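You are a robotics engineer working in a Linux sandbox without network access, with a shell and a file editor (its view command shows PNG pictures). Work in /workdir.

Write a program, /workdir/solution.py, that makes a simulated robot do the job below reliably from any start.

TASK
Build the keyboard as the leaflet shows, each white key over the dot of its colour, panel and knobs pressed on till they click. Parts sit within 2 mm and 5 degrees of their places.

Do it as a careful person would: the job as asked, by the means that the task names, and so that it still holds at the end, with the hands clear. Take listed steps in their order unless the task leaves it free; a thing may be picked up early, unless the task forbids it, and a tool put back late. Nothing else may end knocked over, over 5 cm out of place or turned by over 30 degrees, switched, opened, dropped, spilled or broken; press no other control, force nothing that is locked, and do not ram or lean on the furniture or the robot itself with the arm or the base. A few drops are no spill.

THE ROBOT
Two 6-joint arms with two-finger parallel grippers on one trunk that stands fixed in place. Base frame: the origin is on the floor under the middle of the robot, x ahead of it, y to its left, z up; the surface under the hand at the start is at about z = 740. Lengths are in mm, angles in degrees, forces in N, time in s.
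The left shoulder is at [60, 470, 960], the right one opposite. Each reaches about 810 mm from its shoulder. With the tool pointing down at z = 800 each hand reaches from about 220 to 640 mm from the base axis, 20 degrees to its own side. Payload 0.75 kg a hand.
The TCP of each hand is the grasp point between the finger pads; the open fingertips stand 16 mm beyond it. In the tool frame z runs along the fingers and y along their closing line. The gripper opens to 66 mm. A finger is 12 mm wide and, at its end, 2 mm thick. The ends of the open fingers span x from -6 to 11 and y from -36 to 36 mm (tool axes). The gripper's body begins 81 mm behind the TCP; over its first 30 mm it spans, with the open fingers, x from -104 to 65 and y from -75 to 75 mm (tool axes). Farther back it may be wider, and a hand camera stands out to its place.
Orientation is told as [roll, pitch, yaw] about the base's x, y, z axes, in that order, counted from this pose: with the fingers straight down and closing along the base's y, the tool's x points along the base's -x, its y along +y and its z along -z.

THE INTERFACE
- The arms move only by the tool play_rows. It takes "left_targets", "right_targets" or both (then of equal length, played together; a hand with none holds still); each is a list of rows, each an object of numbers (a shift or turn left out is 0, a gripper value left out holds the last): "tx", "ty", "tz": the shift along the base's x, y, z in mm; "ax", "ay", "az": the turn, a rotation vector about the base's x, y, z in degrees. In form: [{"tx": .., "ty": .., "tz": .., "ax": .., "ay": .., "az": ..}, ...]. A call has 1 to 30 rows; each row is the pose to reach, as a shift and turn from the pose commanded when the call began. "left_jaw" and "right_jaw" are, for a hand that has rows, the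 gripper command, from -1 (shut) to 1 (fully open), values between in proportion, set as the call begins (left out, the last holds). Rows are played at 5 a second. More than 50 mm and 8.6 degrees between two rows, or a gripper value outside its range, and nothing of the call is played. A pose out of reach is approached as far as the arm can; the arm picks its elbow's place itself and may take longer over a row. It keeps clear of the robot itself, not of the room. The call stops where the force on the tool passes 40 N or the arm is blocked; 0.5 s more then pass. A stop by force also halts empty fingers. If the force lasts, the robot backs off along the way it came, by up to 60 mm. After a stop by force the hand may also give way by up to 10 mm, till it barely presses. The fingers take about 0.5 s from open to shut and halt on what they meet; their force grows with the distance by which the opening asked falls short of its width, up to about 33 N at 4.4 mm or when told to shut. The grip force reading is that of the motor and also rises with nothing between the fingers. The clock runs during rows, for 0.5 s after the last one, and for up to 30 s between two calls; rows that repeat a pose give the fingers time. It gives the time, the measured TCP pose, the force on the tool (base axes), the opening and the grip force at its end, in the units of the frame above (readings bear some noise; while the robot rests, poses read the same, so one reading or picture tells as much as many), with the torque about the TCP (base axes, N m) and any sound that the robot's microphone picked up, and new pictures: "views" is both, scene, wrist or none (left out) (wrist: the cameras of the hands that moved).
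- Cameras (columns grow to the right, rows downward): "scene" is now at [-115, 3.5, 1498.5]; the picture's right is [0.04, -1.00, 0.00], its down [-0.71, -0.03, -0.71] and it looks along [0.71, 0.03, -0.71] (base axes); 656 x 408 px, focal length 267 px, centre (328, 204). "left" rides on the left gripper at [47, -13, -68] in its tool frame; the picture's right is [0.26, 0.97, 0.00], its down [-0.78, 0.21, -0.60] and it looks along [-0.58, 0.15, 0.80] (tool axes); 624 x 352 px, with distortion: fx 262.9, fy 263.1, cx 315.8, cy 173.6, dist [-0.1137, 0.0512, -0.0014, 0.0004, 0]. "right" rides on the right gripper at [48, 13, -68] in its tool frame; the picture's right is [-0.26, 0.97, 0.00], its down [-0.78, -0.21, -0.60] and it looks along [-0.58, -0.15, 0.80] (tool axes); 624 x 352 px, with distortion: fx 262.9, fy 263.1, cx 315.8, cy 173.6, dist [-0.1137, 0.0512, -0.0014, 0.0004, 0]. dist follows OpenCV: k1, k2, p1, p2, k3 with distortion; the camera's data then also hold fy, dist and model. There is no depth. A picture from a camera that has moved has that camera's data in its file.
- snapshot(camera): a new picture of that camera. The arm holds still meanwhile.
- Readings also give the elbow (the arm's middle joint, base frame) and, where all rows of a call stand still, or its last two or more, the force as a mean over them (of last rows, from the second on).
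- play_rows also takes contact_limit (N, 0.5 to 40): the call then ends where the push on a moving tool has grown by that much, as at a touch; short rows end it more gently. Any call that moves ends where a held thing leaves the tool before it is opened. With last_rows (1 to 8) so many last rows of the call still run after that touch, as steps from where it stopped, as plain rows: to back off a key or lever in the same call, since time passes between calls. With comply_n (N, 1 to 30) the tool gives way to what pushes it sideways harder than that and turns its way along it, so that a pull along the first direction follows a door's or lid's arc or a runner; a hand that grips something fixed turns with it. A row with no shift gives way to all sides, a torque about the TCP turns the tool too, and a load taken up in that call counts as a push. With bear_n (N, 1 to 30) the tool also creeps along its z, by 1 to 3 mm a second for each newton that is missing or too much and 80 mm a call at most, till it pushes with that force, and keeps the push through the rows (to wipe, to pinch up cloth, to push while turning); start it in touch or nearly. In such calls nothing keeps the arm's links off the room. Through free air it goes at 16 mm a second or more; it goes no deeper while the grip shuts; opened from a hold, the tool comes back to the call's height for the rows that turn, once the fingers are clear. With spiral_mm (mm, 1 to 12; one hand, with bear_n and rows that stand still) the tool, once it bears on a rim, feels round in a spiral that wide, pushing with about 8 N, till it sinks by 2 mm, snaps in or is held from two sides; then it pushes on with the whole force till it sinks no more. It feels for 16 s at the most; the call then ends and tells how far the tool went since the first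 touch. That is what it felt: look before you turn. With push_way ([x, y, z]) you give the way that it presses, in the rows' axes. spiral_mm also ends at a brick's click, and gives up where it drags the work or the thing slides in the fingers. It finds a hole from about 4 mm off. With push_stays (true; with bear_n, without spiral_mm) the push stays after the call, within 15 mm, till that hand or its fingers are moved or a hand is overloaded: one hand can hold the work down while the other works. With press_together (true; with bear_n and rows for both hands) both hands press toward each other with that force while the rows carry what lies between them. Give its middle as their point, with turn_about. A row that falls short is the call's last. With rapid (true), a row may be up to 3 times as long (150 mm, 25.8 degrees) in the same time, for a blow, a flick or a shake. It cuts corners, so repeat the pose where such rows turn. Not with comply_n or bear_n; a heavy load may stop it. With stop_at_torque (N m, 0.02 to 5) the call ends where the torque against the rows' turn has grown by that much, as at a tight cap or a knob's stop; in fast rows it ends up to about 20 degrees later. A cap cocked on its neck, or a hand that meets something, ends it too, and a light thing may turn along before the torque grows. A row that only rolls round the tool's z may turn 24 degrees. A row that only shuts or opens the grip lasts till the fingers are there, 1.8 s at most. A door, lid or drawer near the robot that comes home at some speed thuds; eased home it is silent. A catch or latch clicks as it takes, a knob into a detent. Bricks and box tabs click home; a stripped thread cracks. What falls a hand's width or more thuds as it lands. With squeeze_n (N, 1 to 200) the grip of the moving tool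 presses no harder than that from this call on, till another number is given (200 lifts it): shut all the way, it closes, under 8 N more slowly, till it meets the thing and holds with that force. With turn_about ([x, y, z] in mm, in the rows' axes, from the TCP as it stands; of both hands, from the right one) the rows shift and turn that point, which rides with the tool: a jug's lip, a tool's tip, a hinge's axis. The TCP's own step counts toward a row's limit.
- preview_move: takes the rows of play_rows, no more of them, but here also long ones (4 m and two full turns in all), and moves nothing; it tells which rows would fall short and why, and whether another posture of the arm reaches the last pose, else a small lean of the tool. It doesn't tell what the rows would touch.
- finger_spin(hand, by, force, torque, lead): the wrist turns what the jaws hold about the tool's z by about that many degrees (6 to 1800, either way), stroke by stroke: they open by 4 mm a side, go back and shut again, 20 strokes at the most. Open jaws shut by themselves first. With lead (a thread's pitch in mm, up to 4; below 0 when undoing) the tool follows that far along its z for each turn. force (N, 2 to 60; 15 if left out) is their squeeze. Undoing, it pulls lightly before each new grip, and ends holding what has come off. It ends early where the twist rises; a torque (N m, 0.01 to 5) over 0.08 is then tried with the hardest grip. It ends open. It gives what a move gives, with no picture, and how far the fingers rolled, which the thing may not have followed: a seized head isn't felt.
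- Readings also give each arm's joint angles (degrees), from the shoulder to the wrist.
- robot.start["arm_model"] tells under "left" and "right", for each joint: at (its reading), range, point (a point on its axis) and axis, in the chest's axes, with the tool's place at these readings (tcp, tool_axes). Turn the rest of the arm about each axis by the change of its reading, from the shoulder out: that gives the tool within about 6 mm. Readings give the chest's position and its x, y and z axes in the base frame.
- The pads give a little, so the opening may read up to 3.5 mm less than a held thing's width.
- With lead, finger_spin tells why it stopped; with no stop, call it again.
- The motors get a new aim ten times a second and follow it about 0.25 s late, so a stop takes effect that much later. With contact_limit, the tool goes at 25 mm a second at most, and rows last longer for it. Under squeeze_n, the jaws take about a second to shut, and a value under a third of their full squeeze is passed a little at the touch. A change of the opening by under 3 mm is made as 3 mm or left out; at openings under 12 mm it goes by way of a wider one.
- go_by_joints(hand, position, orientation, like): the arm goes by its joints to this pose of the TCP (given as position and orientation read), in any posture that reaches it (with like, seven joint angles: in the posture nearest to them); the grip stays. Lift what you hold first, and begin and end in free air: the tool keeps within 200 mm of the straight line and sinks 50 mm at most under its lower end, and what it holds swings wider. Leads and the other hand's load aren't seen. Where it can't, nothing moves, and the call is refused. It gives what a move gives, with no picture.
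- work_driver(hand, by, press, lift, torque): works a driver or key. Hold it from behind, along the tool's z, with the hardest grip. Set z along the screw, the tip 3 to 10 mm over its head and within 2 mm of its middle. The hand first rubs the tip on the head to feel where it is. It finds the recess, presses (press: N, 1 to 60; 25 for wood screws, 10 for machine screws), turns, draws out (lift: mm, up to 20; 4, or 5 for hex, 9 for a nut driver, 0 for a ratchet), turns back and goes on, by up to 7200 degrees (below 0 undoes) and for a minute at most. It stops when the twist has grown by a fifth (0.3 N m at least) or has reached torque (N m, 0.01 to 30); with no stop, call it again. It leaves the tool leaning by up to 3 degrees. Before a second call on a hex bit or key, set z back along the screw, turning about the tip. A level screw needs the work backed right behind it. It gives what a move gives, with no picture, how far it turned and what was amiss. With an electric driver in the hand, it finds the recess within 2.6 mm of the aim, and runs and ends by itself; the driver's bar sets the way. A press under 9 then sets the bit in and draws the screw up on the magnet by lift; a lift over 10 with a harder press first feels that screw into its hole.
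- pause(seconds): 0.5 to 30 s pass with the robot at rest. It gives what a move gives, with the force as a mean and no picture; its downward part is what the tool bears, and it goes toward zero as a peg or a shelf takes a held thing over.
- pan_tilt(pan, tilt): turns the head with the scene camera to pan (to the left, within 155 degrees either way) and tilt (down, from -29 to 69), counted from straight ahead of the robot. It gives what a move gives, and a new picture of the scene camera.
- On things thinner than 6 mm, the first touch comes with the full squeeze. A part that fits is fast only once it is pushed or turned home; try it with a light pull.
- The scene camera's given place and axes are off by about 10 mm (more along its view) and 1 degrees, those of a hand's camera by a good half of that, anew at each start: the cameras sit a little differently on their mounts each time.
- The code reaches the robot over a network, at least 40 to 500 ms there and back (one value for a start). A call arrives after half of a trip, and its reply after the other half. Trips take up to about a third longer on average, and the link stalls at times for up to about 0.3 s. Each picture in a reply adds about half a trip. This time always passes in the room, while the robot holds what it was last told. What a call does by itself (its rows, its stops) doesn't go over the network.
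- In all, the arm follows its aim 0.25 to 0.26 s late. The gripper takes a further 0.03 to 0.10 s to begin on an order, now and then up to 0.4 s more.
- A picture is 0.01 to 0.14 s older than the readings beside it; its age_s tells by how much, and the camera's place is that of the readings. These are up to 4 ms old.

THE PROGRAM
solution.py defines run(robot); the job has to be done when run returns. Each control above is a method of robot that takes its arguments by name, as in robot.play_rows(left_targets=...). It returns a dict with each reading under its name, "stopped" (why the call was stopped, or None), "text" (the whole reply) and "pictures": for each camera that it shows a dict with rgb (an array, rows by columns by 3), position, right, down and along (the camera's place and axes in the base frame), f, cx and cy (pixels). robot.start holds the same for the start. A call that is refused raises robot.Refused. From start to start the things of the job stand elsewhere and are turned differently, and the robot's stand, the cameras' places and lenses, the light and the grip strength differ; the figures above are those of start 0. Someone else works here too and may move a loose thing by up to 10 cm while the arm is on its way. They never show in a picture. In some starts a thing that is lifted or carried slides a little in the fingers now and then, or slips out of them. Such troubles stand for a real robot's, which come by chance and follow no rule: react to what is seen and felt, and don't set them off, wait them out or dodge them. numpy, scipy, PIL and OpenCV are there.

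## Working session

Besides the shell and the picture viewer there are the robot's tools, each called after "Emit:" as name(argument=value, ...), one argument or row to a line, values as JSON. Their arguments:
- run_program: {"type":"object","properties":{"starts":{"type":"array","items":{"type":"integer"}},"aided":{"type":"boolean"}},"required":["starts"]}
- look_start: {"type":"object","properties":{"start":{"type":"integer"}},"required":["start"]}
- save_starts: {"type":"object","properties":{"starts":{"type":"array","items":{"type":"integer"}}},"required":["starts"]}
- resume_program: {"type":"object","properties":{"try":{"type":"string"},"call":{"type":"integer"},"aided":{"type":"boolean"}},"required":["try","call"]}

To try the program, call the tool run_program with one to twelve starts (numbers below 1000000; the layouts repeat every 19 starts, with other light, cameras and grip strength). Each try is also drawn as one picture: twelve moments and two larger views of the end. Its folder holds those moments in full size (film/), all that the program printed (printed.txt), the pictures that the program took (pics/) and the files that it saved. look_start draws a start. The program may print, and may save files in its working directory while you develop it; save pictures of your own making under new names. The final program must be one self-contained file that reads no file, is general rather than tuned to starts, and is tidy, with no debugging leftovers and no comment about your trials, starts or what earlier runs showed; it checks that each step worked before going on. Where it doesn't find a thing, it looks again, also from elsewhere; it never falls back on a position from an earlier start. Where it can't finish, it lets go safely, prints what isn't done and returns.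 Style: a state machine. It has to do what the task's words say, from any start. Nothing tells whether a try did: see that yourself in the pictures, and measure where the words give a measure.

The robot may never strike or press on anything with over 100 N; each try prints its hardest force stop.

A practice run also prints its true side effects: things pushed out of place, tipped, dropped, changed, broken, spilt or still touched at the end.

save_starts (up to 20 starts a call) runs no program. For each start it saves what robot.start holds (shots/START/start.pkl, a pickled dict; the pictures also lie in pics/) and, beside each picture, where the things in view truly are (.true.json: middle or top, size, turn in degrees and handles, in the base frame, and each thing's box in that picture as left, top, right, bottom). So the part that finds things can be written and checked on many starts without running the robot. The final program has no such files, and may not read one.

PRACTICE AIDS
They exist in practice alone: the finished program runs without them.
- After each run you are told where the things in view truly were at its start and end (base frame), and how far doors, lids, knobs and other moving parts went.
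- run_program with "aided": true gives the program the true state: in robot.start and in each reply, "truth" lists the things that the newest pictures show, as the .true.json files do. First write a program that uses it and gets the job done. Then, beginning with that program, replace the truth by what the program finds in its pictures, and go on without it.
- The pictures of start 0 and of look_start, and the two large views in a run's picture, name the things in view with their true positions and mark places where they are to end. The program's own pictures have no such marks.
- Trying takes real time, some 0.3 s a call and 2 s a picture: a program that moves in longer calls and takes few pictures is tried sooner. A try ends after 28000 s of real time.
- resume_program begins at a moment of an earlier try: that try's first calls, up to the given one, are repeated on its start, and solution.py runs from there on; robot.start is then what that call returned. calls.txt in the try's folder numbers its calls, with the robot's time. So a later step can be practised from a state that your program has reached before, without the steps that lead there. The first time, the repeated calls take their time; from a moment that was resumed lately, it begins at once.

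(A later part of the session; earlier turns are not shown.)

```bash
cd /workdir && cat src/80_builder.py
```

```text
# ---------------------------------------------------------------- the state machine

LOOK_AXES = np.array([turn('z', yaw) @ turn('x', roll) @ hand_axes(0, lean) for yaw in range(-180, 180, 15)
                      for roll in (-26, -13, 0, 13, 26) for lean in (-15, 0, 13, 27, 42)])
CASE_SIGHTS = ((-150, 40, 210), (-90, 10, 190), (0, -10, 190), (-30, 20, 230), (-120, 45, 150), (150, 40, 170))
SURVEY = [(-75, 0), (-50, -165), (-50, -290), (-30, -410), (130, -410), (130, -290), (140, -165), (190, 10),
          (150, 215), (130, 335), (120, 460), (-50, 460), (-50, 335), (-60, 200)]
# Aims of successive tries, along and across the fingers: they fall a little short, as a touch makes the hand slide ahead.
PECKS = [(-0.5, 0), (-0.6, 0), (-1.3, 0), (0.2, 0), (-0.5, -0.7), (-0.5, 0.7), (-2, 0), (1, 0)]
# How far a part may sit from where it was pinched: along, across and in depth, then turned about these.
PLAY = {STRIP: (2, 0.2, 1.1, 0.1, 0.6, 0.8), WHEEL: (2, 0.2, 0.1, 0.1, 0.06, 0.8), KNOB: (2, 0.2, 0.6, 0.3, 0.45, 0.8)}


class Load:
    """A part in the fingers. `held` is its pose in the tool's frame."""

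    def __init__(self, thing, grip, tool):
        self.shape, self.sure, self.site, self.width = thing.shape, thing.sure, grip['site'], grip['width']
        self.origin = thing.pose
        self.fits, self.skewed = np.isfinite(grip['fitting']) and grip['cost'] < SKEWED, grip['cost'] >= SKEWED
        self.about_site = (STRIP_CLOSE_UP if self.shape is STRIP else self.shape).moved(inv(self.site))
        seen = inv(tool) @ thing.pose @ self.site
        square = Rotation.align_vectors([(0, np.sign(seen[1, 1]), 0)], [seen[:3, 1]])[0].as_matrix()
        self.guesses = [frame(seen[:3, 3] * (1, 0, 1), square @ seen[:3, :3])] + [seen @ shift(y=-seen[1, 3] * seen[1, 1])] * int(self.skewed)
        self.held = self.guesses[0] @ inv(self.site)

    def measure(self, view, tool):
        """Finds how the part sits in the fingers, whether as it was taken or slid. Tells how sure that is."""
        sights = [(view, self.about_site, ())]
        firm = np.array((6, 1.5, 2, 1, 4, 2.5) if self.skewed else PLAY.get(self.shape, (2, 0.2, 0.6, 0.3, 1.5, 0.8)))
        loose = np.maximum(firm, (8, 0, 2.5, 0, 2.5 if self.shape is KNOB else 8, 0))
        best = max((best_fit(sights, tool @ guess, firm, firm * 0.6, 6) for guess in self.guesses), key=lambda fit: fit.merit)
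        if best.share < 0.75 or best.ends < 0.6:
            latest = best_fit(sights, tool @ self.held @ self.site, firm, firm * 0.6, 4)
            slid = best_fit(sights, tool @ self.guesses[0], loose, loose * 0.6, 16)
            best = max(((best, 1), (latest, 0.92), (slid, 0.83 * (slid.share > 0.45))), key=lambda pair: pair[0].merit * pair[1])[0]
        self.fit = best
        if best.share > 0.35:
            self.held = inv(tool) @ best.pose @ inv(self.site)
        return best.share


class Builder:
    """Each state does one thing, checks it, and returns the state that follows."""

    def __init__(self, robot):
        self.robot, self.steps = robot, list(STEPS)
        self.arms = [Arm(robot, side) for side in ('left', 'right')]
        self.arm, self.random = self.arms[1], np.random.default_rng(0)
        self.bench = self.case = self.slot = self.thing = self.grip = self.plan = self.search = self.views = None
        self.tries = self.pecks = self.presses = self.stops = self.clicks = 0
        self.placed = False

    def run(self):
        state = self.calibrate
        while state is not None:
            try:
                state = state()
            except (Blocked, self.robot.Refused) as trouble:
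                print('stopped:', trouble)
                self.stops += 1
                state = self.back_off if self.stops < 8 else self.give_up if self.stops < 12 else None

    @property
    def step(self):
        return self.steps[0]

    @property
    def clicked(self):
        return sum(arm.clicks for arm in self.arms) > self.clicks

    def use(self, arm):
        self.arms[1 - self.arms.index(arm)].park()
        self.arm = arm

    def look(self, target, distance, slant=5.0, along=None, arm=None, near=None, whim=0.0):
        """A view of a point from about that far and that slant, and across a given line."""
        relief, offers = Relief(self.bench), []
        for other in self.arms if arm is None else [arm]:
            tools, rays = other.looking(target, distance, LOOK_AXES)
            costs = relief.cost(other, tools, [OPEN], 35) + np.abs(np.degrees(np.arccos(-rays[:, 2])) - slant) / 12
            costs += np.abs(other.solve(tools) - (other.joints if near is None else near)).max(1) / 100 + 0.5 * (other is not self.arm)
            costs += whim * self.random.random(len(costs))
            if along is not None:
                costs += 2 * np.abs(tools[:, :3, 1] @ along) + 3 * np.abs(rays @ along)
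            offers.append((costs.min(), other, tools[costs.argmin()]))
        cost, arm, tool = min(offers, key=lambda offer: offer[0])
        if np.isinf(cost):
            return self.look(target, distance + 40, slant, along) if distance < 450 else self.arm.view()
        self.use(arm)
        arm.travel(tool, width=OPEN, rest=2, views='wrist')
        return arm.view()

    # -------- getting ready

    def calibrate(self):
        """Finds the case, and from it and the fingers how the cameras and joints really stand."""
        for arm in self.arms:
            arm.park()
        for pan, tilt in ((0, 48), (-20, 42), (20, 42), (0, 35)):
            picture = self.robot.pan_tilt(pan=pan, tilt=tilt)['pictures']['scene']
            case = spot_case(View(picture, frame(picture['position'], np.c_[picture['right'], picture['down'], picture['along']])))
            if case is not None:
                break
        else:
            return self.give_up
        calibration = Calibration(self.arms, case)
        for arm in self.arms:
            self.use(arm)
            if not (self.find_mount(arm, case[0, 3] + 64) and self.sight_case(arm, calibration) >= 4):
                return self.give_up
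        self.bench = Bench(calibration.case)
        return self.survey

    def find_mount(self, arm, x):
        for y in (330, 200, 420):
            spot = np.array([x, -y * arm.sign, MAT_Z])
            axes = hand_axes(heading(spot - arm.shoulder) - 90 * arm.sign, 10)
            arm.travel(arm.looking(spot, 230, axes)[0], width=OPEN, views='wrist')
            views = [arm.view()]
            for width in (42, 22):
                arm.grip(width, 3, views='wrist')
                views.append(arm.view())
            if fit_mount(arm, views):
                return True
        return False

    def sight_case(self, arm, calibration):
        """Looks at the case from several postures. Tells in how many it was found."""
        count = 0
        for k, (yaw, lean, distance) in enumerate(CASE_SIGHTS * 2):
            if k >= len(CASE_SIGHTS) <= count + 1:
                break
            middle = apply(calibration.case, (64, 23, 15))
            way = heading(middle - arm.shoulder)
            tools = np.array([arm.looking(middle, distance + 40 * (k >= len(CASE_SIGHTS)), turn('z', way) @ turn('y', -back)
                                          @ hand_axes(yaw * arm.sign, lean))[0] for back in range(0, 50, 4)])
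            tools = tools[arm.strain(tools, 20) < 1]
            if len(tools):
                arm.travel(tools[0], width=OPEN, rest=2, views='wrist')
                view = arm.view()
                fit = fit_case_from_afar(view, calibration.case)
                if fit.share > 0.45:
                    calibration.add(arm, view, fit)
                    calibration.solve()
                    count += 1
        return count

    def survey(self):
        for x, y in SURVEY:
            self.bench.observe(self.look(apply(self.bench.mat, (x, y, 0)), 320))
        visited = [self.arm.tool[:3, 3]]
        while len(visited) < 14:
            places = [place for place in self.bench.doubts() if all(norm(place - old) > 45 for old in visited)]
            if not places:
                break
            visited.append(min(places, key=lambda place: norm(place - visited[-1])))
            self.bench.observe(self.look(visited[-1], 185, 15))
        return self.next_step

    # -------- finding and taking a part

    def next_step(self):
        self.thing, self.search, self.placed, self.bench.failed = None, None, False, []
        self.tries = self.stops = 0
        return self.choose if self.steps else self.finish

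    def candidates(self):
        things = [thing for thing in self.bench.things if thing.shape is self.step.shape and thing.sure]
        return things or [thing for thing in self.bench.things if not thing.sure and self.step.shape in WHITE_KEYS]

    def choose(self):
        """Picks the part and the arm. Of like parts, one that has fallen or lies awkwardly goes first."""
        self.tries += 1
        if self.tries > 16:
            return self.give_up
        offers = [(*Planner(self.arms, self.bench, self.step, thing).first_grip(), thing) for thing in self.candidates()]
        offers = [offer for offer in offers if np.isfinite(offer[0])]
        if not offers:
            return self.find
        _, arm, self.grip, self.thing = min(offers, key=lambda offer: (
            offer[0] - 100 * (offer[0] > SKEWED) - 200 * offer[3].fallen - 5 * offer[3].rank + 0.4 * (offer[1] is not self.arm)))
        self.use(arm)
        return self.inspect

    def places_to_search(self):
        """Places and distances to look from; None stands for the inside of the case."""
        for _ in range(2):
            if self.thing is not None:
                yield self.thing.middle, 300
                if self.bench.by_case(self.thing.middle):
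                    yield None, None
                yield self.thing.middle, 300
            yield from [(thing.middle, 200) for thing in self.candidates()]
            yield from [(place, 190) for place in self.bench.odd_places()[:6]]
            yield from [(apply(self.bench.mat, (*self.random.normal(point, 25), 0)), 280) for point in SURVEY]
            yield None, None
            yield from [(place, 160) for place in self.bench.odd_places()[:6]]

    def find(self):
        """Looks again: where the part was, at patches that nothing explains, then everywhere."""
        self.search = self.search or self.places_to_search()
        for place, distance in self.search:
            if place is None:
                return self.rummage
            self.bench.observe(self.look(place, distance, 15, whim=2))
            if self.candidates():
                return self.choose
        return self.give_up

    def rummage(self):
        """Looks into the case from four sides for a part that has fallen there."""
        bench, views = self.bench, []
        shape, sure = (self.step.shape, True) if self.thing is None else (self.thing.shape, self.thing.sure)
        bench.things = [thing for thing in bench.things if not thing.fallen]
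        self.tries, self.placed, self.case = self.tries + 1, False, bench.case
        for x, y in ((15, -45), (110, -45), (110, 90), (15, 90)):
            view = self.look(apply(bench.case, (x, y, 15)), 220, 20, whim=1.5)
            if self.find_case(view, []):
                view.pose = bench.case @ inv(self.case) @ view.pose
                views.append(view)
        if len(views) > 1:
            slots = self.step.slots[:2 * (shape is self.step.shape)]
            fit = Rummage(bench, shape, views).find(bench.case @ slots)
            found = fit.share > 0.4 and fit.ends > 0.25
            for slot in slots:
                if found and self.tries < 12 and seating(shape, inv(bench.case @ slot) @ fit.pose)[0] < 2 and fit.pose[2, 2] > 0.95:
                    self.slot, self.placed = slot, True
                    return self.check
            bench.things += [Thing(shape, fit.pose, fit.share, sure, fallen=True)] * int(found)
        return self.choose

    def inspect(self):
        """Looks at the part from the side, then from just above the grip, and measures it in both views."""
        arm, thing = self.arm, self.thing
        along, slant = (thing.pose @ self.grip['site'])[:3, 0], 24
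        if thing.shape is KNOB:
            along, slant = (None, 24) if abs(thing.pose[2, 2]) > 0.8 else (thing.pose[:3, 0], 36)
        side = self.look(thing.middle, max(170, 1.25 * norm(thing.shape.high - thing.shape.low)), slant, along, arm,
                         arm.solve(thing.pose @ self.grip['pose']), whim=0.3 * (self.tries - 1))
        self.bench.observe(side)
        thing = min(self.candidates(), key=lambda other: norm(other.middle - self.thing.middle), default=None)
        if thing is None or norm(thing.middle - self.thing.middle) > 15 or not self.replan(thing):
            return self.choose
        relief = Relief(self.bench)
        tools = np.array([shift(z=rise) for rise in (28, 40, 55, 70)]) @ thing.pose @ self.grip['pose']
        hover = tools[np.argmin(relief.cost(arm, tools, [OPEN]).clip(0, 9) + np.arange(4) * 0.7)]
        arm.travel(hover, rest=2, views='wrist')
        above = arm.view()
        if not self.bench.measure(thing, side, above):
            if thing.fallen:
                return self.rummage
            self.bench.observe(above)
            return self.choose
        planned = thing.pose @ self.grip['pose']
        if not self.replan(thing):
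            return self.choose
        if norm(untwist(inv(planned) @ thing.pose @ self.grip['pose'])[3:]) > 12:
            arm.travel(shift(z=30) @ thing.pose @ self.grip['pose'], width=self.grip['opening'])
        return self.pick

    def replan(self, thing):
        """Plans the grip anew for a thing that was seen better. Tells whether it is still this arm's job."""
        cost, arm, self.grip = Planner(self.arms, self.bench, self.step, thing).first_grip(self.arm, self.thing.pose @ self.grip['pose'])
        self.thing = thing
        return arm is self.arm and np.isfinite(cost)

    def close_on(self, arm, thing, grip):
        """Sinks onto a thing and shuts the fingers. Tells whether they hold it."""
        up = (thing.pose @ grip['site'])[:3, 2]
        start = shift(*11 * up) @ thing.pose @ grip['pose']
        arm.poise(start, -up, width=grip['opening'])
        arm.sink(start, 11, -up)
        load = Load(thing, grip, arm.tool)
        arm.grip(0, 5)
        if grip['width'] - 5 < arm.width < grip['width'] + (8 if load.skewed else 3):
            arm.load = load
        else:
            arm.grip(grip['opening'], 3)
        return arm.load is not None

    def pick(self):
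        arm, thing = self.arm, self.thing
        if self.close_on(arm, thing, self.grip):
            self.bench.take(thing)
        else:
            self.bench.failed.append((arm, self.grip['pose']))
        arm.line(shift(*32 * (thing.pose @ self.grip['site'])[:3, 2]) @ arm.tool, 8.0, learn=0, rest=2,
                 views='wrist' if arm.load else 'none')
        if arm.load is None:
            return self.choose
        arm.load.measure(arm.view(), arm.tool)
        return self.carry

    # -------- with a part in the fingers

    def planner(self):
        load = self.arm.load
        return Planner(self.arms, self.bench, self.step, Thing(load.shape, self.arm.tool @ load.held, 1, load.sure))

    def carry(self):
        """Decides where the part goes from this grip: to its place, to a better spot, or to the other hand."""
        arm, load = self.arm, self.arm.load
        if not arm.holding:
            return self.lost
        planner, grip = self.planner(), inv(load.held)
        if load.fits and load.sure and load.shape is self.step.shape:
            cost, slot, _ = planner.placing(arm, self.step.slots)
            if np.isfinite(cost):
                self.slot = self.step.slots[int(slot)]
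                return self.approach
            self.bench.failed.append((arm, grip))
        self.plan = planner.staging(arm, grip, load.width, *planner.good_spots())[1]
        if self.plan is not None:
            return self.stage
        upright = load.site[2, 2] > 0.7
        if load.shape is not KNOB and not (upright and load.skewed):
            cost, *self.plan = planner.hand_over(arm, grip, load.width)
            if np.isfinite(cost):
                return self.hand_over
        self.plan = self.any_spot()
        return self.stage

    def any_spot(self):
        """Some place to lay the part down: a free spot on the mat, or else where it came from."""
        arm, load, planner = self.arm, self.arm.load, self.planner()
        for tip in [RIGHTING] * int(load.shape is KNOB and load.site[2, 2] < 0.7) + [0]:
            spot = planner.staging(arm, inv(load.held), load.width, *planner.spots_as_held(load.site, tip))[1]
            if spot is not None:
                return spot
        return load.origin

    def stage(self):
        """Lays the part on the mat, to be taken again. The spot counts as a bad one till that has worked."""
        arm, load = self.arm, self.arm.load
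        above = shift(z=26) @ self.plan @ inv(load.held)
        self.bench.bad_spots.append(self.plan[:3, 3])
        arm.poise(above, lead=arm.route(shift(z=10) @ above))
        lag = arm.sink(above, 26) if arm.holding else 0
        if not arm.holding:
            return self.lost
        if lag > 9 and self.tries < 16:
            self.tries += 2
            arm.line(above, learn=0)
            return self.carry
        self.bench.bad_spots.pop()
        self.let_go(arm, 12)
        self.thing = Thing(load.shape, self.bench.settled(load.shape, self.plan, 25)[0], 0.75, load.sure, 200)
        self.bench.things.append(self.thing)
        arm.line(shift(z=30) @ arm.tool, learn=0)
        return self.choose

    def let_go(self, arm, gap):
        arm.grip(min(arm.load.width + gap, OPEN), 3)
        arm.load = None

    def hand_over(self):
        giver, taker = self.arm, self.arms[1 - self.arms.index(self.arm)]
        load, (pose, grip) = giver.load, self.plan
        giver.travel(pose @ inv(load.held), rest=2, views='wrist')
        if not giver.holding:
            return self.lost
        load.measure(giver.view(), giver.tool)
        pose = giver.tool @ load.held
        ready = shift(*35 * (pose @ grip['site'])[:3, 2]) @ pose @ grip['pose']
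        afar = ready @ shift(z=-70) if np.isfinite(taker.strain(ready @ shift(z=-70), 0)) else ready
        taker.follow(taker.route(afar) + taker.straight(afar, ready, 15.0), rest=2, width=OPEN * 0.7, views='wrist')
        view = taker.view()
        giver.mask_fingers(view)
        fit = best_fit([(view, load.shape, ())], pose, (3, 3, 3, 2, 2, 2), (2, 2, 2, 1, 1, 1), 10)
        if not self.close_on(taker, Thing(load.shape, fit.pose if fit.share > 0.4 else pose, 1, load.sure, square=False), grip):
            taker.line(ready)
            taker.line(afar)
            taker.park()
            self.bench.failed.append((taker, grip['pose']))
            self.tries += 2
            return self.carry if self.tries < 16 else self.give_up
        self.let_go(giver, 12)
        giver.line(giver.tool @ shift(z=-70))
        self.use(taker)
        taker.load.origin = load.origin
        taker.grip(0, 1, views='wrist')
        taker.load.fits = False
        taker.load.measure(taker.view(), taker.tool)
        return self.carry

    def lost(self):
        """The part has left the fingers: it is looked for under the hand, then in the case if that is near."""
        load, known = self.arm.load, len(self.bench.things)
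        self.thing = Thing(load.shape, shift(*self.arm.tool[:2, 3], MAT_Z), 0, load.sure)
        self.arm.load, self.search = None, None
        self.bench.observe(self.look(self.thing.middle, 300, 15))
        return self.rummage if len(self.bench.things) <= known and self.bench.by_case(self.thing.middle) else self.choose

    # -------- fitting a part

    def goal(self, height, aside=(0, 0)):
        """The tool's pose with the part over its slot, moved level by `aside` along and across the fingers."""
        tool = self.case @ self.slot @ shift(z=height) @ inv(self.arm.load.held)
        across = tool[:3, 1]
        return shift(*aside[0] * np.cross(across, DOWNWARD) + aside[1] * across) @ tool

    def find_case(self, view, others):
        """Measures the case in a close view, and notes it if it has been moved. Tells whether it was found."""
        case = self.bench.fit_case(view, self.case, others)
        if case is not None:
            self.case = case
            if norm(apply(case, CASE_BASE.corners)[:, :2] - apply(self.bench.case, CASE_BASE.corners)[:, :2]).max() > 4:
                self.bench.move_case(case)
        return case is not None

    def sight(self):
        """Measures the held part and the case in one picture. Tells whether the case was found."""
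        arm, view = self.arm, self.arm.view()
        arm.load.measure(view, arm.tool)
        return self.find_case(view, [(arm.load.shape, arm.tool @ arm.load.held)])

    def approach(self):
        arm, self.case = self.arm, self.bench.case
        self.pecks, self.presses, self.clicks = 0, 0, sum(arm.clicks for arm in self.arms)
        arm.travel(self.goal(self.step.entry + 10), rest=2, views='wrist')
        if not arm.holding:
            return self.lost
        return self.peck if self.sight() else self.relocate

    def relocate(self):
        """The case isn't where it was: it is looked for from higher up."""
        arm = self.arm
        self.tries += 2
        arm.line(shift(z=60) @ arm.tool, rest=2, views='wrist')
        view = arm.view()
        view.free[view.paint(np.zeros_like(view.free), arm.load.shape, arm.tool @ arm.load.held) > 0] = 0
        fit = fit_case_from_afar(view, self.bench.case)
        if fit.share > 0.35 and norm(untwist(inv(self.bench.case) @ fit.pose)) > 4:
            self.bench.move_case(fit.pose)
        else:
            self.bench.failed.append((arm, inv(arm.load.held)))
            arm.load.fits = False
        return self.carry

    def peck(self):
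        """Lowers the part a little way onto its pins; the depth that it reaches tells whether they went in."""
        arm, step, load = self.arm, self.step, self.arm.load
        cost, _, release = self.planner().placing(arm, [self.slot])
        if np.isinf(cost) or self.pecks == len(PECKS):
            self.bench.failed.append((arm, inv(load.held)))
            load.fits = False
            return self.carry
        goal, probe = self.goal(step.entry, PECKS[self.pecks]), max(release, step.meet - 4.5)
        arm.poise(goal)
        lag = arm.sink(goal, step.entry - probe, views='wrist')
        self.pecks += 1
        for depth in (probe, release):
            if not arm.holding:
                return self.lost
            self.sight()
            aside, rise = seating(step.shape, inv(self.case @ self.slot) @ arm.tool @ load.held)
            if not self.clicked and (lag > 2.5 or rise > max((depth + step.meet) / 2 + 0.3, step.meet - 3.6) or aside > 2.5):
                break
            rest = 0 if self.clicked or depth == release else max(min(rise, probe + lag) - release, 0)
            if rest > 0.5:
                arm.deepen(rest, views='wrist' if rest > 3 else 'none')
            if rest <= 3:
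                return self.release
        arm.line(shift(z=step.entry - min(rise, probe + lag) + 10) @ arm.tool, 6.0, learn=0)
        return self.peck

    def release(self):
        arm = self.arm
        self.let_go(arm, 7)
        self.placed = True
        arm.line(shift(z=32) @ arm.tool, 8.0, learn=0)
        return self.press if self.step.forces and not self.clicked else self.check

    def bear(self, arm, forces):
        """Presses harder and harder till something clicks, steering against any drift, then eases off."""
        start = arm.tool
        try:
            for force in forces:
                drift = apply(arm.tool, TIP) - apply(start, TIP)
                if self.clicked or norm(drift[:2]) > 5:
                    break
                arm.press(shift(*-drift[:2]) @ start, force)
        except Blocked:
            pass
        arm.press(arm.tool, 0)

    def press(self):
        """Presses the part home with the shut fingertips."""
        step, slot = self.step, self.case @ self.slot
        points = PRESS_POINTS.get(step.shape, [step.shape.middle[:2]])
        point = apply(slot, (*points[self.presses % len(points)], step.shape.high[2]))
        self.presses += 1
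        leans = np.array([hand_axes(yaw, lean) for yaw in range(0, 360, 15) for lean in range(0, 43, 7)])
        tools, relief = shift(*point) @ leans @ shift(0.6, 0, -TIP[2]), Relief(self.bench)
        costs = [relief.cost(arm, shift(z=1) @ tools, [0]) + 4 * (1 + tools[:, 2, 2]) + (arm is not self.arm)
                 + np.abs(arm.solve(tools) - arm.joints).max(1) / 150 + arm.solve(tools)[:, 1].clip(58) / 4 for arm in self.arms]
        which, k = np.unravel_index(np.argmin(costs), np.shape(costs))
        arm, above = self.arms[which], shift(z=step.meet) @ tools[k]
        self.use(arm)
        arm.poise(above, lead=arm.route(shift(z=20) @ above), width=0)
        arm.sink(above, step.meet)
        self.bear(arm, step.forces or (4,))
        arm.line(shift(z=30) @ arm.tool, 8.0, learn=0)
        return self.press if step.forces and not self.clicked and self.presses % 3 else self.check

    def check(self):
        """Looks whether the part sits in its place: from where the hand is, and in doubt from other sides."""
        step, self.views = self.step, []
        self.arm.grip(OPEN, 3, views='wrist')
        for attempt in range(3):
            view = self.arm.view() if not attempt else self.look(
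                apply(self.case @ self.slot, step.shape.middle), 150, 35, self.case[:3, :3] @ longest(step.shape), whim=1.5)
            self.views.append(view)
            if self.find_case(view, [(step.shape, self.case @ self.slot)]):
                seated = self.bench.seated(view, step.shape, self.slot, self.case)
                if (self.clicked or seated and attempt) if step.forces else seated:
                    return self.done
        return self.done if step.forces and self.clicked else self.mend

    def done(self):
        self.bench.install(self.step.shape, self.slot)
        print(self.steps.pop(0).name, 'is in its place')
        return self.next_step

    def mend(self):
        """A part that stands high on its pins is pressed down; one that lies astray is taken up again."""
        step, slot = self.step, self.case @ self.slot
        sights = [(view, step.shape, self.bench.surroundings(self.case)) for view in self.views]
        spread = freedom(step.shape, self.slot, 5, 8, 8, 5)
        fit = best_fit(sights, shift(z=step.meet / 2) @ slot, spread, spread * 0.6, 30, (8, 5, 4, 3))
        aside, rise = seating(step.shape, inv(slot) @ fit.pose)
        self.search, self.thing = None, Thing(step.shape, fit.pose, fit.share, fallen=True)
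        if fit.share < 0.35 or aside > 2.5:
            return self.rummage
        if self.presses < (6 if step.forces else 1):
            return self.press
        if rise < (6 if step.forces else 2):
            return self.done
        self.placed = False
        self.bench.things.append(self.thing)
        return self.choose

    # -------- ending

    def back_off(self):
        """After a stop: up and away from whatever was met."""
        arm = self.arm
        if self.bench is None:
            return self.calibrate
        if arm.load is not None and not arm.holding:
            return self.lost
        if self.grip is not None:
            self.bench.failed.append((arm, self.grip['pose']))
        arm.line(arm.lifted(arm.tool), learn=0)
        if self.placed:
            return self.check
        if arm.load is not None:
            return self.carry
        return self.choose if self.steps else self.finish

    def give_up(self):
        print('not done:', ', '.join(step.name for step in self.steps))
        if self.arm.holding:
            self.plan = self.any_spot()
            self.stage()
        return self.finish

    def finish(self):
        for arm in sorted(self.arms, key=lambda arm: arm is not self.arm):
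            arm.park()


def run(robot):
    Builder(robot).run()
```

```bash
cd /workdir && cat src/70_planning.py src/75_fallen.py
```

```text
# ---------------------------------------------------------------- grips and plans

class Step:
    """One part of the leaflet and its place. Heights count from there.

    From `entry` down the part must be in line with its place; at `meet` its holes meet their pins.
    A part that has to click is pressed with the `forces` in turn.
    """

    def __init__(self, name, shape, place, entry, meet, yaws=(0,), forces=()):
        self.name, self.shape, self.entry, self.meet, self.forces = name, shape, entry, meet, forces
        self.slots = np.array([shift(*place) @ turn('z', yaw) for yaw in yaws])


STEPS = [Step('contact strip', STRIP, (73, 0, 0), 24, 8),
         *[Step(f'{colour} key', key, (20, y, RAIL_Z), 17, PIN_Z - RAIL_Z) for colour, key, y in
           zip(('red', 'orange', 'yellow', 'green', 'teal', 'blue', 'purple', 'pink'), WHITE_KEYS, FRONT_PINS)],
         *[Step(f'black key {k + 1}', BLACK_KEY, (44, y, RAIL_Z), 17, PIN_Z - RAIL_Z) for k, y in enumerate(BLACK_PINS)],
         Step('wheel', WHEEL, (33.7, 122.3, 22.5), 26, 9, (0, 180)),
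         Step('panel', PANEL, (128, 0, DECK_Z), 24, 20.2, forces=(10, 16, 22, 27, 32)),
         *[Step(f'knob {k + 1}', KNOB, (128, y, 35.5), 13.5, 11.8, range(0, 360, 15), (6, 11, 16, 22, 28)) for k, y in enumerate(SHAFTS)]]

PRESS_POINTS = {PANEL: [(2, 30), (2, -30)]}


def seating(shape, pose):
    """How far a part with this pose in its slot's frame is off sideways, and how high its highest end stands."""
    reach = np.array([[-0.4], [0.4]]) * (shape.high - shape.low) * longest(shape) * (shape not in SPIN_AXIS)
    moves = apply(pose, shape.middle + reach) - shape.middle - reach
    return norm(moves[:, :2]).max(), moves[:, 2].max()


# Stretches that can be pinched: their axes, the places along x, their extent in y and z.
LENGTHWISE = (shift(20) @ turn('z', 90), (0,), -24.7, 24.7, 15.8, 26.8)
STRETCHES = {BLACK_KEY: [(SAME, (4, 16, 28, 38), -5.6, 5.6, 0, 26.8), (SAME, (58,), -5.9, 5.9, 0, 15.8), LENGTHWISE],
             STRIP: [(turn('z', 90), (-70, -45, -22, 0, 22, 45, 70), -6.9, 6.9, 0, 5.9)],
             PANEL: [(turn('z', 90), (-75, -50, -25, 0, 24, 50, 75), -17.3, 36.7, 0, 7.7)],
             KNOB: [(turn('z', yaw), (0,), -9.6, 9.6, 0, 15.6) for yaw in range(0, 180, 15)]
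             + [(turn('y', -90) @ turn('x', -90), (7.8,), -9.6, 9.6, -9.6, 9.6)],
             WHEEL: [(SAME, (0,), -6.7, 6.7, -19.8, 19.8)],
             **{key: [(SAME, (-22, -8, 4), -11, 11, 0, 15.7),
                      (SAME, (26, 39, 52, 66, 80), *key.solids[1].corners[[0, 2], 1], 0, 15.7)] for key in WHITE_KEYS}}
# Grips that show the part and its pins to the camera: places, camera sides, least, best and greatest lean.
FITTING = {BLACK_KEY: ((28,), (180,), 12, 30, 42), STRIP: ((-22, 0, 22), (0, 180), -15, 5, 30),
           PANEL: ((-75, -25, 0, 24), (0, 180), -15, 22, 42), KNOB: ((0,), (0, 180), 0, 25, 42),
           WHEEL: ((0,), (0, 180), -30, 22, 42), **{key: ((52,), (180,), 22, 32, 42) for key in WHITE_KEYS}}
LEANS = (-40, -30, -15, 0, 12, 22, 28, 33, 38, 42)
SKEWED = 40.0
# A fallen knob is set down tipped by this much toward upright, and drops the rest of the way.
RIGHTING = 72
GRIP = np.dtype([('pose', float, (4, 4)), ('site', float, (4, 4)), ('width', float), ('opening', float),
                 ('cost', float), ('fitting', float)])
# The greatest turns about the upright and about the part's length, for parts that lie too far off for a square grip.
SKEWS = {STRIP: (25, 28), PANEL: (18, 5), KNOB: (0, 25), WHEEL: (25, 15), **{key: (56, 38) for key in (BLACK_KEY, *WHITE_KEYS)}}
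STANDS = {STRIP: Shape([box(-32, 32, y - 5, y + 5, -9, -2) for y in (-60, 60)], step=99),
          PANEL: Shape([box(-44, 24, y - 5, y + 5, -9, -2) for y in (-60, 60)], step=99),
          WHEEL: Shape([box(-16, 16, -15, 15, -22, 5)], step=99)}
PINS = Shape([box(x - 1.7, x + 1.7, y - 1.7, y + 1.7, 0, PIN_Z) for x, ys in
              ((20, FRONT_PINS), (44, BLACK_PINS), (102, REAR_PINS + BLACK_PINS)) for y in ys], step=99)
HAND = hand_points(0)
HAND_SPREADING = hand_points(1) - HAND
HAND_MARGIN = np.clip((8 - HAND[:, 2]) * 0.09, 0, 8)


def hands(tools, widths, which=slice(None)):
    """The points of the hand at many poses and openings."""
    points = HAND[which] + np.reshape(widths, (-1, 1, 1)) * HAND_SPREADING[which]
    return points @ tools[:, :3, :3].transpose(0, 2, 1) + tools[:, None, :3, 3]


def apart(poses, pose):
    return norm((poses - pose)[:, :3].reshape(-1, 12) * np.tile((50, 50, 50, 1), 3))


def hands_clear(pose, width, grip):
    """Whether a second hand can come to a grip and shut, and the first, which holds at this pose and width, can leave."""
    up = grip['site'][:3, 2]
    pairs = [(pose, width, shift(*back * up) @ grip['pose'], grip['opening']) for back in (0, 12, 30)]
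    pairs += [(pose @ shift(z=-back), opening, grip['pose'], grip['width']) for back, opening in ((0, width), (0, width + 12), (20, width + 12))]
    for first, first_width, second, second_width in pairs:
        ones, others = apply(inv(second) @ first, hand_points(first_width)), apply(inv(first) @ second, hand_points(second_width))
        if min(finger_gap(ones, second_width).min(), finger_gap(others, first_width).min()) < 6:
            return False
        if (cKDTree(ones).query(hand_points(second_width))[0] < 4 + 2.5 * HAND_MARGIN).any():
            return False
    return True


def stretch_grips(shape, index, roll, traits=None):
    """Ways to pinch a stretch that lies rolled by some angle: the square ones, or skewed ones with given traits.

    Traits are the place, the camera's side, the lean, the turns about the upright and the stretch, and the depth's loss.
    A grip's site has its y across the pinch and its z toward the hand.
    """
    axes, places, *extent = stretch = STRETCHES[shape][index]
    fit_places, fit_sides, least, best, greatest = FITTING[shape]
    corners = apply(turn('x', -roll), box(0, 1, *extent).corners)
    (_, y0, z0), (_, y1, z1) = corners.min(0), corners.max(0)
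    full, skewed = 15.5 if shape is KNOB and z1 - z0 > 19 else min(9.5, z1 - z0 - 0.6), traits is not None
    if not skewed:
        traits = np.array(list(itertools.product(places, (0, 180), LEANS, [0], [0], [0])), float)
    x, side, lean, yaw, tilt, loss = traits.T
    fitting = np.isin(x, fit_places) & np.isin(side, fit_sides) & (least <= lean) & (lean <= greatest) & (roll == 0) & (not skewed)
    depth = np.where(fitting & (shape in WHITE_KEYS), 5.8 if shape is WHITE_KEYS[-1] else 6.5, np.minimum(full - loss, z1 - z0 - 0.6))
    grips = np.zeros(len(x), GRIP)
    site, pose = np.tile(SAME, (2, len(x), 1, 1))
    site[:, 0, 3], site[:, 1, 3], site[:, 2, 3] = x, (y0 + y1) / 2, z1 - depth / 2
    pose[:, :3, :3] = Rotation.from_euler('XZY', np.c_[tilt, yaw + side // 180 * 180, lean + 180], degrees=True).as_matrix()
    pose[:, 2, 3] = 4.85 * np.abs(pose[:, 2, 0]) - depth / 2
    grips['site'] = axes @ turn('x', roll) @ site
    grips['pose'] = grips['site'] @ pose @ shift(*np.negative(TIP))
    grips['width'] = y1 - y0
    slant = 14 * np.abs(pose[:, 0, 1]) + 6 * np.abs(pose[:, 2, 1])
    grips['opening'] = np.minimum((y1 - y0 + slant) / np.abs(pose[:, 1, 1]) + 13, OPEN)
    off_balance = np.abs(x - apply(inv(axes), shape.middle)[0] + 8 * (shape in WHITE_KEYS) + 4 * (shape is BLACK_KEY)) / 45
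    missed = (full - depth + (y1 - y0) / 2 * np.abs(np.tan(np.radians(tilt)))).clip(0)
    risk = missed / 2 + np.abs(yaw) / 9 + (z1 - z0) / (y1 - y0) * (missed / 2 + np.abs(tilt) / 12)
    grips['cost'] = off_balance + np.abs(lean - 12) / 70 + (SKEWED + risk if skewed else 1.7 * (stretch is LENGTHWISE))
    grips['fitting'] = np.where(fitting, off_balance + np.abs(lean - best) / 30, np.inf)
    return grips


def straddling(shape, grips):
    """Those grips whose open fingers are clear of the part."""
    return grips[[shape.depth(hands(grip['pose'][None], grip['opening'] - 2, HAND[:, 2] > -8)).max() < -0.5 for grip in grips]]


@functools.cache
def square_grips(shape, index, roll):
    return straddling(shape, stretch_grips(shape, index, roll))


def upward(shape, pose):
    """The stretches and their rolls that face up in this pose."""
    ways = {(index, roll): (pose @ stretch[0] @ turn('x', roll))[2, 2]
            for index, stretch in enumerate(STRETCHES[shape]) for roll in range(0, 360, 180 if shape is KNOB else 90)}
    return [way for way in ways if ways[way] > max(ways.values()) - 0.05]


def grips_from_above(shape, pose):
    return np.concatenate([square_grips(shape, *way) for way in upward(shape, pose)])


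class Relief:
    """The heights of all that stands on the table, save one thing, in the case's frame."""

    def __init__(self, bench, but=None):
        self.into = shift(300, 750) @ inv(bench.mat)
        self.heights = np.full((1500, 700), TABLE_LEVEL, np.float32)
        fill_hull(self.heights, MAT.corners[:, :2] + 2 * np.sign(MAT.corners[:, :2]) + (300, 750), MAT_LEVEL)
        loose = [thing for thing in bench.things if thing is not but]
        stands = bench.stands + [(STANDS[thing.shape], thing.pose) for thing in bench.things if thing.on_stand]
        for items, margin in (([(shape, bench.case) for shape in (CASE, PINS, *bench.fitted)], 0),
                              ([(thing.shape, thing.pose) for thing in loose] + stands, 2)):
            layer = np.full_like(self.heights, -99)
            solids = [apply(self.into @ pose, solid.corners) for shape, pose in items for solid in shape.solids]
            for corners in sorted(solids, key=lambda corners: corners[:, 2].max()):
                fill_hull(layer, corners[:, :2], float(corners[:, 2].max() + margin))
            self.heights = np.maximum(self.heights, cv2.dilate(layer, np.ones((2 * margin + 1,) * 2)))
        self.heights[490:1010, 565:] = np.maximum(self.heights[490:1010, 565:], 1.7 * np.arange(135))

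    def room(self, points, floor=-99.0):
        """How far points lie above what is under them."""
        points = apply(self.into, points)
        column, row = (np.clip(np.round(points[..., k]), 0, size).astype(int) for k, size in ((0, 699), (1, 1499)))
        return points[..., 2] - np.maximum(self.heights[row, column], floor)

    def cost(self, arm, tools, widths, floor=-99.0):
        """The strain of each pose; infinite where it is out of reach or the hand touches something as it opens or shuts."""
        costs = arm.strain(tools)
        for width in widths:
            index = np.flatnonzero(np.isfinite(costs))
            for part in np.array_split(index, len(index) // 500 + 1):
                room = self.room(hands(tools[part], np.broadcast_to(width, len(tools))[part]), floor)
                costs[part] += np.where(room.min(1) > 0, 0.25 * (HAND_MARGIN - room).max(1).clip(0), np.inf)
        return costs


STAGES = np.array([shift(x, y, MAT_LEVEL) @ turn('z', yaw) for x in range(-90, 190, 22)
                   for y in range(-310, 370, 28) for yaw in range(-180, 180, 15)])
RANDOM_TURNS = np.array([frame((0, 0, 0), axes) for axes in Rotation.random(700, random_state=0).as_matrix()])


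class Planner:
    """Finds how a thing gets to its place: at once, by way of a spot on the mat, or through the other hand."""

    def __init__(self, arms, bench, step, thing):
        self.arms, self.bench, self.step, self.thing, self.shape = arms, bench, step, thing, thing.shape
        self.relief = Relief(bench, thing)
        self.upright = grips_from_above(self.shape, SAME)
        self.spots = self.favourite = self.tool = None
        self.spare = {}

    def placings(self, arm, poses, widths, slots, engaged=3.4):
        """For each grip: the cost of fitting the part with it, the slot, and the lowest height at which it can let go.

        By then the pins must be in by the depth `engaged`.
        """
        best = np.full((len(poses), 3), np.inf)
        for height in np.arange(1.5, max(self.step.meet - engaged, 2), 0.5):
            for k, slot in enumerate(slots):
                tools = self.bench.case @ slot @ shift(z=height) @ poses
                costs = self.relief.cost(arm, tools, (widths, np.minimum(widths + 7, OPEN))) + height / 10 + 0.3 * (k > 0)
                better = costs < best[:, 0]
                best[better] = np.c_[costs, np.full((len(poses), 2), (k, height))][better]
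            if np.isfinite(best[:, 0]).all() or self.shape is KNOB:
                break
        return best

    def placing(self, arm, slots):
        """The same for the part as the arm holds it."""
        return self.placings(arm, inv(arm.load.held)[None], np.array([arm.load.width]), slots, 2.2)[0]

    def shunned(self, arm, grips):
        """What it costs that grips resemble some which have failed."""
        return sum(1.5 * np.exp(-apart(grips['pose'], pose) / 15) for other, pose in self.bench.failed if other is arm)

    def fitting(self):
        """Each arm with the grips in which it can fit the part, and their costs."""
        found = []
        for arm in self.arms:
            grips = self.upright[np.isfinite(self.upright['fitting'])]
            grips['cost'] = grips['fitting'] + self.placings(arm, grips['pose'], grips['width'], self.step.slots)[:, 0]
            grips['cost'] += self.shunned(arm, grips)
            found.append((arm, grips[np.isfinite(grips['cost'])]))
        return found

    def picks(self, arm, grips):
        """Those grips in which the arm can take the thing where it lies, the cheapest first."""
        narrow, shallow = grips[grips['opening'] > grips['width'] + 12.5], grips[(grips['cost'] < SKEWED) & np.isinf(grips['fitting']) & (self.shape is not STRIP)]
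        narrow['opening'] -= 5
        narrow['cost'] += 0.7
        shallow['pose'][:, :3, 3] += 3 * shallow['site'][:, :3, 2]
        shallow['cost'] += 1.5
        grips = np.concatenate([grips, narrow, shallow])
        tools = self.thing.pose @ grips['pose']
        grips['cost'] += self.relief.cost(arm, shift(z=0.3) @ tools, (grips['opening'], grips['width'])) + self.shunned(arm, grips)
        if self.favourite is not None:
            grips['cost'] += np.minimum(apart(tools, self.tool) / 40, 1) if arm is self.favourite else 2
        return straddling(self.shape, np.sort(grips[np.isfinite(grips['cost'])], order='cost')[:400])

    def skewed_picks(self, arm):
        """Grips for a thing that is out of reach for square ones, drawn at random and bred."""
        shape, random, found = self.shape, np.random.default_rng(0), []
        for index, roll in upward(shape, self.thing.pose):
            places, beyond = STRETCHES[shape][index][1], 4 * (shape not in SPIN_AXIS)
            yaw, tilt = (20, 15) if STRETCHES[shape][index] is LENGTHWISE else SKEWS[shape]
            low, high = np.array([(places[0] - beyond, 0, -60, -yaw, -tilt, -3), (places[-1] + beyond, 359, 60, yaw, tilt, 5.5)])
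            traits = random.uniform(low, high, (60000, 6))
            for spread in (0.1, 0.06, 0.03, 0.02, 0.01):
                grips = stretch_grips(shape, index, roll, traits)
                costs = grips['cost'] + arm.strain(self.thing.pose @ grips['pose'])
                near = np.flatnonzero(np.isfinite(costs))[:4000]
                costs = grips['cost'][near] + self.shunned(arm, grips[near]) + self.relief.cost(
                    arm, self.thing.pose @ grips['pose'][near], (grips['opening'][near] - 5, grips['width'][near]))
                best = near[np.argsort(costs)[:min(np.isfinite(costs).sum(), 25)]]
                young = traits[best].repeat(60, 0) + random.normal(size=(60 * len(best), 6)) * (high - low) * spread * (1, 0, 1, 1, 1, 2)
                traits = np.r_[traits[best], young.clip(low, high)]
                found.append(grips[best])
                if not len(best):
                    break
        return self.picks(arm, np.concatenate(found))

    def free_spots(self, axes):
        """Poses with these axes in which the part lies on the mat, well clear of everything."""
        rest = resting(self.shape, axes, 0, 0, 0)
        low, high = (f(apply(rest, self.shape.corners), 0) + margin for f, margin in ((np.min, -9), (np.max, 9)))
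        outline = np.array([(x, y, 0) for x in np.linspace(low[0], high[0], int((high - low)[0] / 12) + 2)
                            for y in np.linspace(low[1], high[1], int((high - low)[1] / 12) + 2)])
        points = outline @ STAGES[:, :3, :3].transpose(0, 2, 1) + STAGES[:, None, :3, 3]
        on_mat = ((points[..., :2] > (-122, -350)) & (points[..., :2] < (220, 395))).all((1, 2))
        points = apply(self.bench.mat, points[on_mat])
        free = self.relief.room(points).min(1) > -1
        for place in self.bench.odd_places():
            free &= norm(points[..., :2] - place[:2]).min(1) > 30
        return self.bench.mat @ STAGES[on_mat][free] @ rest

    def good_spots(self):
        """Spots from which the upright part can go straight to its place, and the costs of that."""
        if self.spots is None:
            spots = self.free_spots(SAME)[::24 if self.shape is KNOB else 1]
            spots = spots[spots[:, 1, 1] > 0.1] if self.shape is STRIP else spots
            costs = np.full(len(spots), np.inf)
            for arm, grips in self.fitting:
                for grip in np.sort(grips, order='cost')[::len(grips) // 8 + 1]:
                    costs = np.minimum(costs, grip['cost'] + self.relief.cost(arm, spots @ grip['pose'], [grip['opening'] + 6]))
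            slot = apply(self.bench.case, self.step.slots[0, :3, 3])
            costs += norm(spots[:, :3, 3] - slot) / 400
            self.spots = spots[np.isfinite(costs)], costs[np.isfinite(costs)]
        return self.spots

    def staging(self, arm, pose, width, spots, costs):
        """The cost and the spot for laying the part down from this grip."""
        costs = costs + arm.strain(spots @ pose) + np.abs(arm.solve(spots @ pose) - arm.solve(self.thing.pose @ pose)).max(1) / 250
        costs += sum(6 * np.exp(-norm(spots[:, :3, 3] - place) / 70) for place in self.bench.bad_spots)
        order = np.argsort(costs)[:min(np.isfinite(costs).sum(), 60)]
        order = order[np.isfinite(self.relief.cost(arm, shift(z=4) @ spots[order] @ pose, [min(width + 12, OPEN)]))]
        return (costs[order[0]], spots[order[0]]) if len(order) else (np.inf, None)

    def hand_over(self, giver, pose, width):
        """The cost, the part's pose and the other hand's grip for passing the part on from this grip."""
        taker, best = self.arms[1 - self.arms.index(giver)], (np.inf, None, None)
        grips = self.upright[(self.upright['pose'][:, :3, 2] @ pose[:3, 2] < 0.3) & (self.upright['cost'] < 1.6)]
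        grips = grips[[hands_clear(pose, width, grip) for grip in grips]]
        grips['cost'] += self.shunned(taker, grips)
        poses = np.concatenate([shift(x, y, TRAVEL_Z + 55) @ RANDOM_TURNS @ shift(*-self.shape.middle)
                                for x, y in ((330, -60), (330, 60), (400, 0))])

        def comfort(arm, tools):
            return arm.strain(tools, 30) + 2 * np.clip(tools[:, 2, 2] + 0.5, 0, None) + np.where(arm.sign * tools[:, 1, 2] > 0.2, 0, np.inf)

        giving = comfort(giver, poses @ pose)
        poses, giving = poses[np.isfinite(giving)], giving[np.isfinite(giving)]
        for grip in np.sort(grips, order='cost')[:12 * bool(len(poses))]:
            costs = giving + comfort(taker, poses @ grip['pose']) + grip['cost']
            k = np.argmin(costs)
            if costs[k] < best[0] and np.isfinite(self.staging(taker, grip['pose'], grip['width'], *self.any_spots(SAME))[0]):
                best = costs[k], poses[k], grip
        return best

    def any_spots(self, axes):
        """All free spots, those in the open and near the middle first."""
        key = tuple(np.round(axes, 2).flat)
        if key not in self.spare:
            spots = self.free_spots(axes)[::5]
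            around = (spots[:, :3, :3] @ self.shape.middle + spots[:, :3, 3])[:, None] + np.c_[circle(0, 0, 70, 16), np.zeros(16)]
            self.spare[key] = spots, np.abs(spots[:, 1, 3]) / 300 - self.relief.room(around).clip(-20, 0).mean(1) / 5
        return self.spare[key]

    def spots_as_held(self, site, tip=0):
        """Free spots for the part with the side up by which it is held, or tipped from that about the pinch."""
        return self.any_spots(turn('y', -tip) @ inv(frame((0, 0, 0), site[:3, :3])))

    def first_grip(self, favourite=None, tool=None):
        """The cost, the arm and the grip with which to take the thing up. An arm that is at a pose already is favoured."""
        self.favourite, self.tool, level = favourite, tool, self.thing.pose[2, 2] > 0.7
        offers = []
        if level and self.thing.sure:
            offers = [(picks[0]['cost'], arm, picks[0]) for arm, grips in self.fitting for picks in [self.picks(arm, grips)] if len(picks)]
        direct = min(offers, key=lambda offer: offer[0], default=(np.inf, None, None))
        if direct[0] < 4 + (favourite is not None):
            return direct
        picks = [self.picks(arm, grips_from_above(self.shape, self.thing.pose)) for arm in self.arms]
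        ways = [(30, lambda arm, grip: 5 + self.staging(arm, grip['pose'], grip['width'], *self.good_spots())[0])] * int(level)
        if self.shape is not KNOB:
            ways += [(6, lambda arm, grip: 15 + self.hand_over(arm, grip['pose'], grip['width'])[0])]
        elif not level:
            ways += [(30, lambda arm, grip: 10 + self.staging(arm, grip['pose'], grip['width'], *self.spots_as_held(grip['site'], RIGHTING))[0])]
        if not any(map(len, picks)):
            picks, ways = [self.skewed_picks(arm) for arm in self.arms], []
        for count, way in ways + [(1, lambda arm, grip: 25)]:
            offers = [(grip['cost'] + way(arm, grip), arm, grip) for arm, grips in zip(self.arms, picks)
                      for grip in [*grips[:count], *grips[count::len(grips) // count + 1]]]
            best = min([direct, *offers], key=lambda offer: offer[0])
            if np.isfinite(best[0]):
                break
        return best


# ---------------------------------------------------------------- parts that have fallen into the case

WAYS = 12


def stray_edges(view, known):
    """For each of some directions, a map of the edges that the known shapes don't account for."""
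    level = cv2.GaussianBlur(np.log(view.rgb.clip(0) + 15), (0, 0), 0.8)
    dx, dy = (cv2.Sobel(level, cv2.CV_32F, *order) / 8 for order in ((1, 0), (0, 1)))
    maps = np.array([norm(dy * np.cos(angle) - dx * np.sin(angle)) for angle in np.arange(WAYS, dtype=np.float32) * np.pi / WAYS])
    crests = maps.max(0) > 0.55 * cv2.dilate(maps.max(0), np.ones((3, 3)))
    maps = np.clip((maps - 1.5 * np.roll(maps, WAYS // 2, 0) - 0.012) / 0.04, 0, 1) * crests
    expected = np.zeros(maps.shape, np.uint8)
    for shape, pose in known:
        points, tangents, _ = view.visible(shape, pose, [item for item in known if item[0] is not shape])
        for a, b in zip(*(view.project(apply(pose, points + reach * tangents)) for reach in (-2, 2))):
            for way in np.arange(-1, 2) + round(heading(b - a) * WAYS / 180):
                cv2.line(expected[way % WAYS], np.int32(a + 0.5), np.int32(b + 0.5), 1, 4)
    return np.where(expected | (view.free == 0), 0.25, maps).astype(np.float32)


class Rummage:
    """Finds a part that lies anyhow in or on the case: a swarm of resting poses is bred to match stray edges."""

    def __init__(self, bench, shape, views):
        self.bench, self.shape, self.views = bench, shape, views
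        self.known = bench.surroundings(bench.case) + [(thing.shape, thing.pose) for thing in bench.things]
        self.relief, self.random = Relief(bench), np.random.default_rng(0)
        self.rows = self.random.permutation(shape.samples)[:140]
        self.maps = [stray_edges(view, self.known) for view in views]

    def poses(self, states):
        """States are x, y, yaw and roll, then the rise and pitch beyond lying at rest on what is underneath."""
        x, y, yaw, roll, rise, pitch = states.T
        local = (self.rows[:50, :3] - self.shape.middle) @ Rotation.from_euler('ZX', np.c_[yaw, roll], degrees=True).inv().as_matrix()
        depths = -self.relief.room(apply(self.bench.case, local + np.c_[x, y, 0 * x][:, None]))
        along = self.rows[:50, 0] - self.shape.middle[0]
        slopes = np.arange(-30, 31, 6) * (self.shape.high[0] > 30)
        heights = np.array([(depths + along * np.sin(np.radians(slope))).max(1) + abs(slope) / 50 for slope in slopes])
        poses = np.tile(SAME, (len(x), 1, 1))
        poses[:, :3, :3] = Rotation.from_euler('ZYX', np.c_[yaw, slopes[heights.argmin(0)] + pitch, roll], degrees=True).as_matrix()
        poses[:, :3, 3] = np.c_[x, y, heights.min(0) + rise.clip(-12, 14)]
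        return self.bench.case @ poses @ shift(*-self.shape.middle)

    def scores(self, poses, maps, count):
        rows, scores = self.rows[:count].astype(np.float32), 0
        for view, evidence in zip(self.views, maps):
            into = (inv(view.pose) @ poses).astype(np.float32)
            points, tangents, first, second = (rows[:, k:k + 3] @ into[:, :3, :3].transpose(0, 2, 1) for k in (0, 3, 6, 9))
            points += into[:, None, :3, 3]
            first, second = (np.einsum('ijk,ijk->ij', normals, points) < 0 for normals in (first, second))
            weight = (first != second) + (first & second & (rows[:, 12] == 0)) * np.where((rows[:, 6:9] == rows[:, 9:12]).all(1), 1, 0.3)
            flat = points[..., :2] / points[..., 2:]
            along = tangents[..., :2] - flat * tangents[..., 2:]
            way = np.round(np.arctan2(along[..., 1], along[..., 0]) * WAYS / np.pi).astype(int) % WAYS
            column, row = np.moveaxis(np.clip(view.f * flat + view.centre + 0.5, 0, np.subtract(view.free.shape[::-1], 1)).astype(int), -1, 0)
            scores += (weight * norm(along) * (evidence[way, row, column] - 0.25)).sum(1)
        return scores

    def find(self, guesses):
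        """The best fit among the poses bred and the ones guessed."""
        random, rolls = self.random, (0, 0, 90, -90, 180, *TIPPED.get(self.shape, ()))
        low, high, count = (-55, -140), (185, 185), 40000
        states = np.c_[random.uniform(low, high, (count, 2)), random.uniform(0, 360, count), random.choice(rolls, count), np.zeros((count, 2))]
        for blur in (3, 3, 2.5, 2, 2, 1.5, 1, 1):
            maps = [np.array([cv2.GaussianBlur(cv2.dilate(layer, np.ones((2 * int(blur) - 1,) * 2)), (0, 0), blur) for layer in evidence])
                    for evidence in self.maps]
            scores = np.concatenate([self.scores(self.poses(part), maps, 70 if blur > 2 else 140)
                                     for part in np.array_split(states, len(states) // 2000)])
            states = states[np.argsort(-scores)]
            best = states[np.sort(np.unique(np.round(states[:, :4] / (14, 14, 30, 45)), axis=0, return_index=True)[1])[:int(50 * blur)]]
            states = best[np.arange(8000) % len(best)]
            young = states[len(best):]
            young += random.normal(size=young.shape) * (1, 1, 1.2, 3, 1.5, 1.5) * blur * random.random((len(young), 1)) * 1.5
            leap = random.random((3, len(young))) < 0.15
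            young[:, :2] += (leap[0] * random.normal(size=len(young)) * 0.25 * norm(self.shape.high - self.shape.low))[:, None] * np.c_[
                np.cos(np.radians(young[:, 2])), np.sin(np.radians(young[:, 2]))]
            young[:, :2] = young[:, :2].clip(low, high)
            young[leap[1], 2] += 180
            young[leap[2], 3] = random.choice(rolls, leap[2].sum())
        sights = [(view, self.shape, self.known) for view in self.views]
        self.fits = [best_fit(sights, pose, freedom(self.shape, pose, 4, 4, 8, 5), 1, 3, (4, 3, 2, 2)) for pose in [*self.poses(best[:8]), *guesses]]
        return max(self.fits, key=lambda fit: fit.merit)
```

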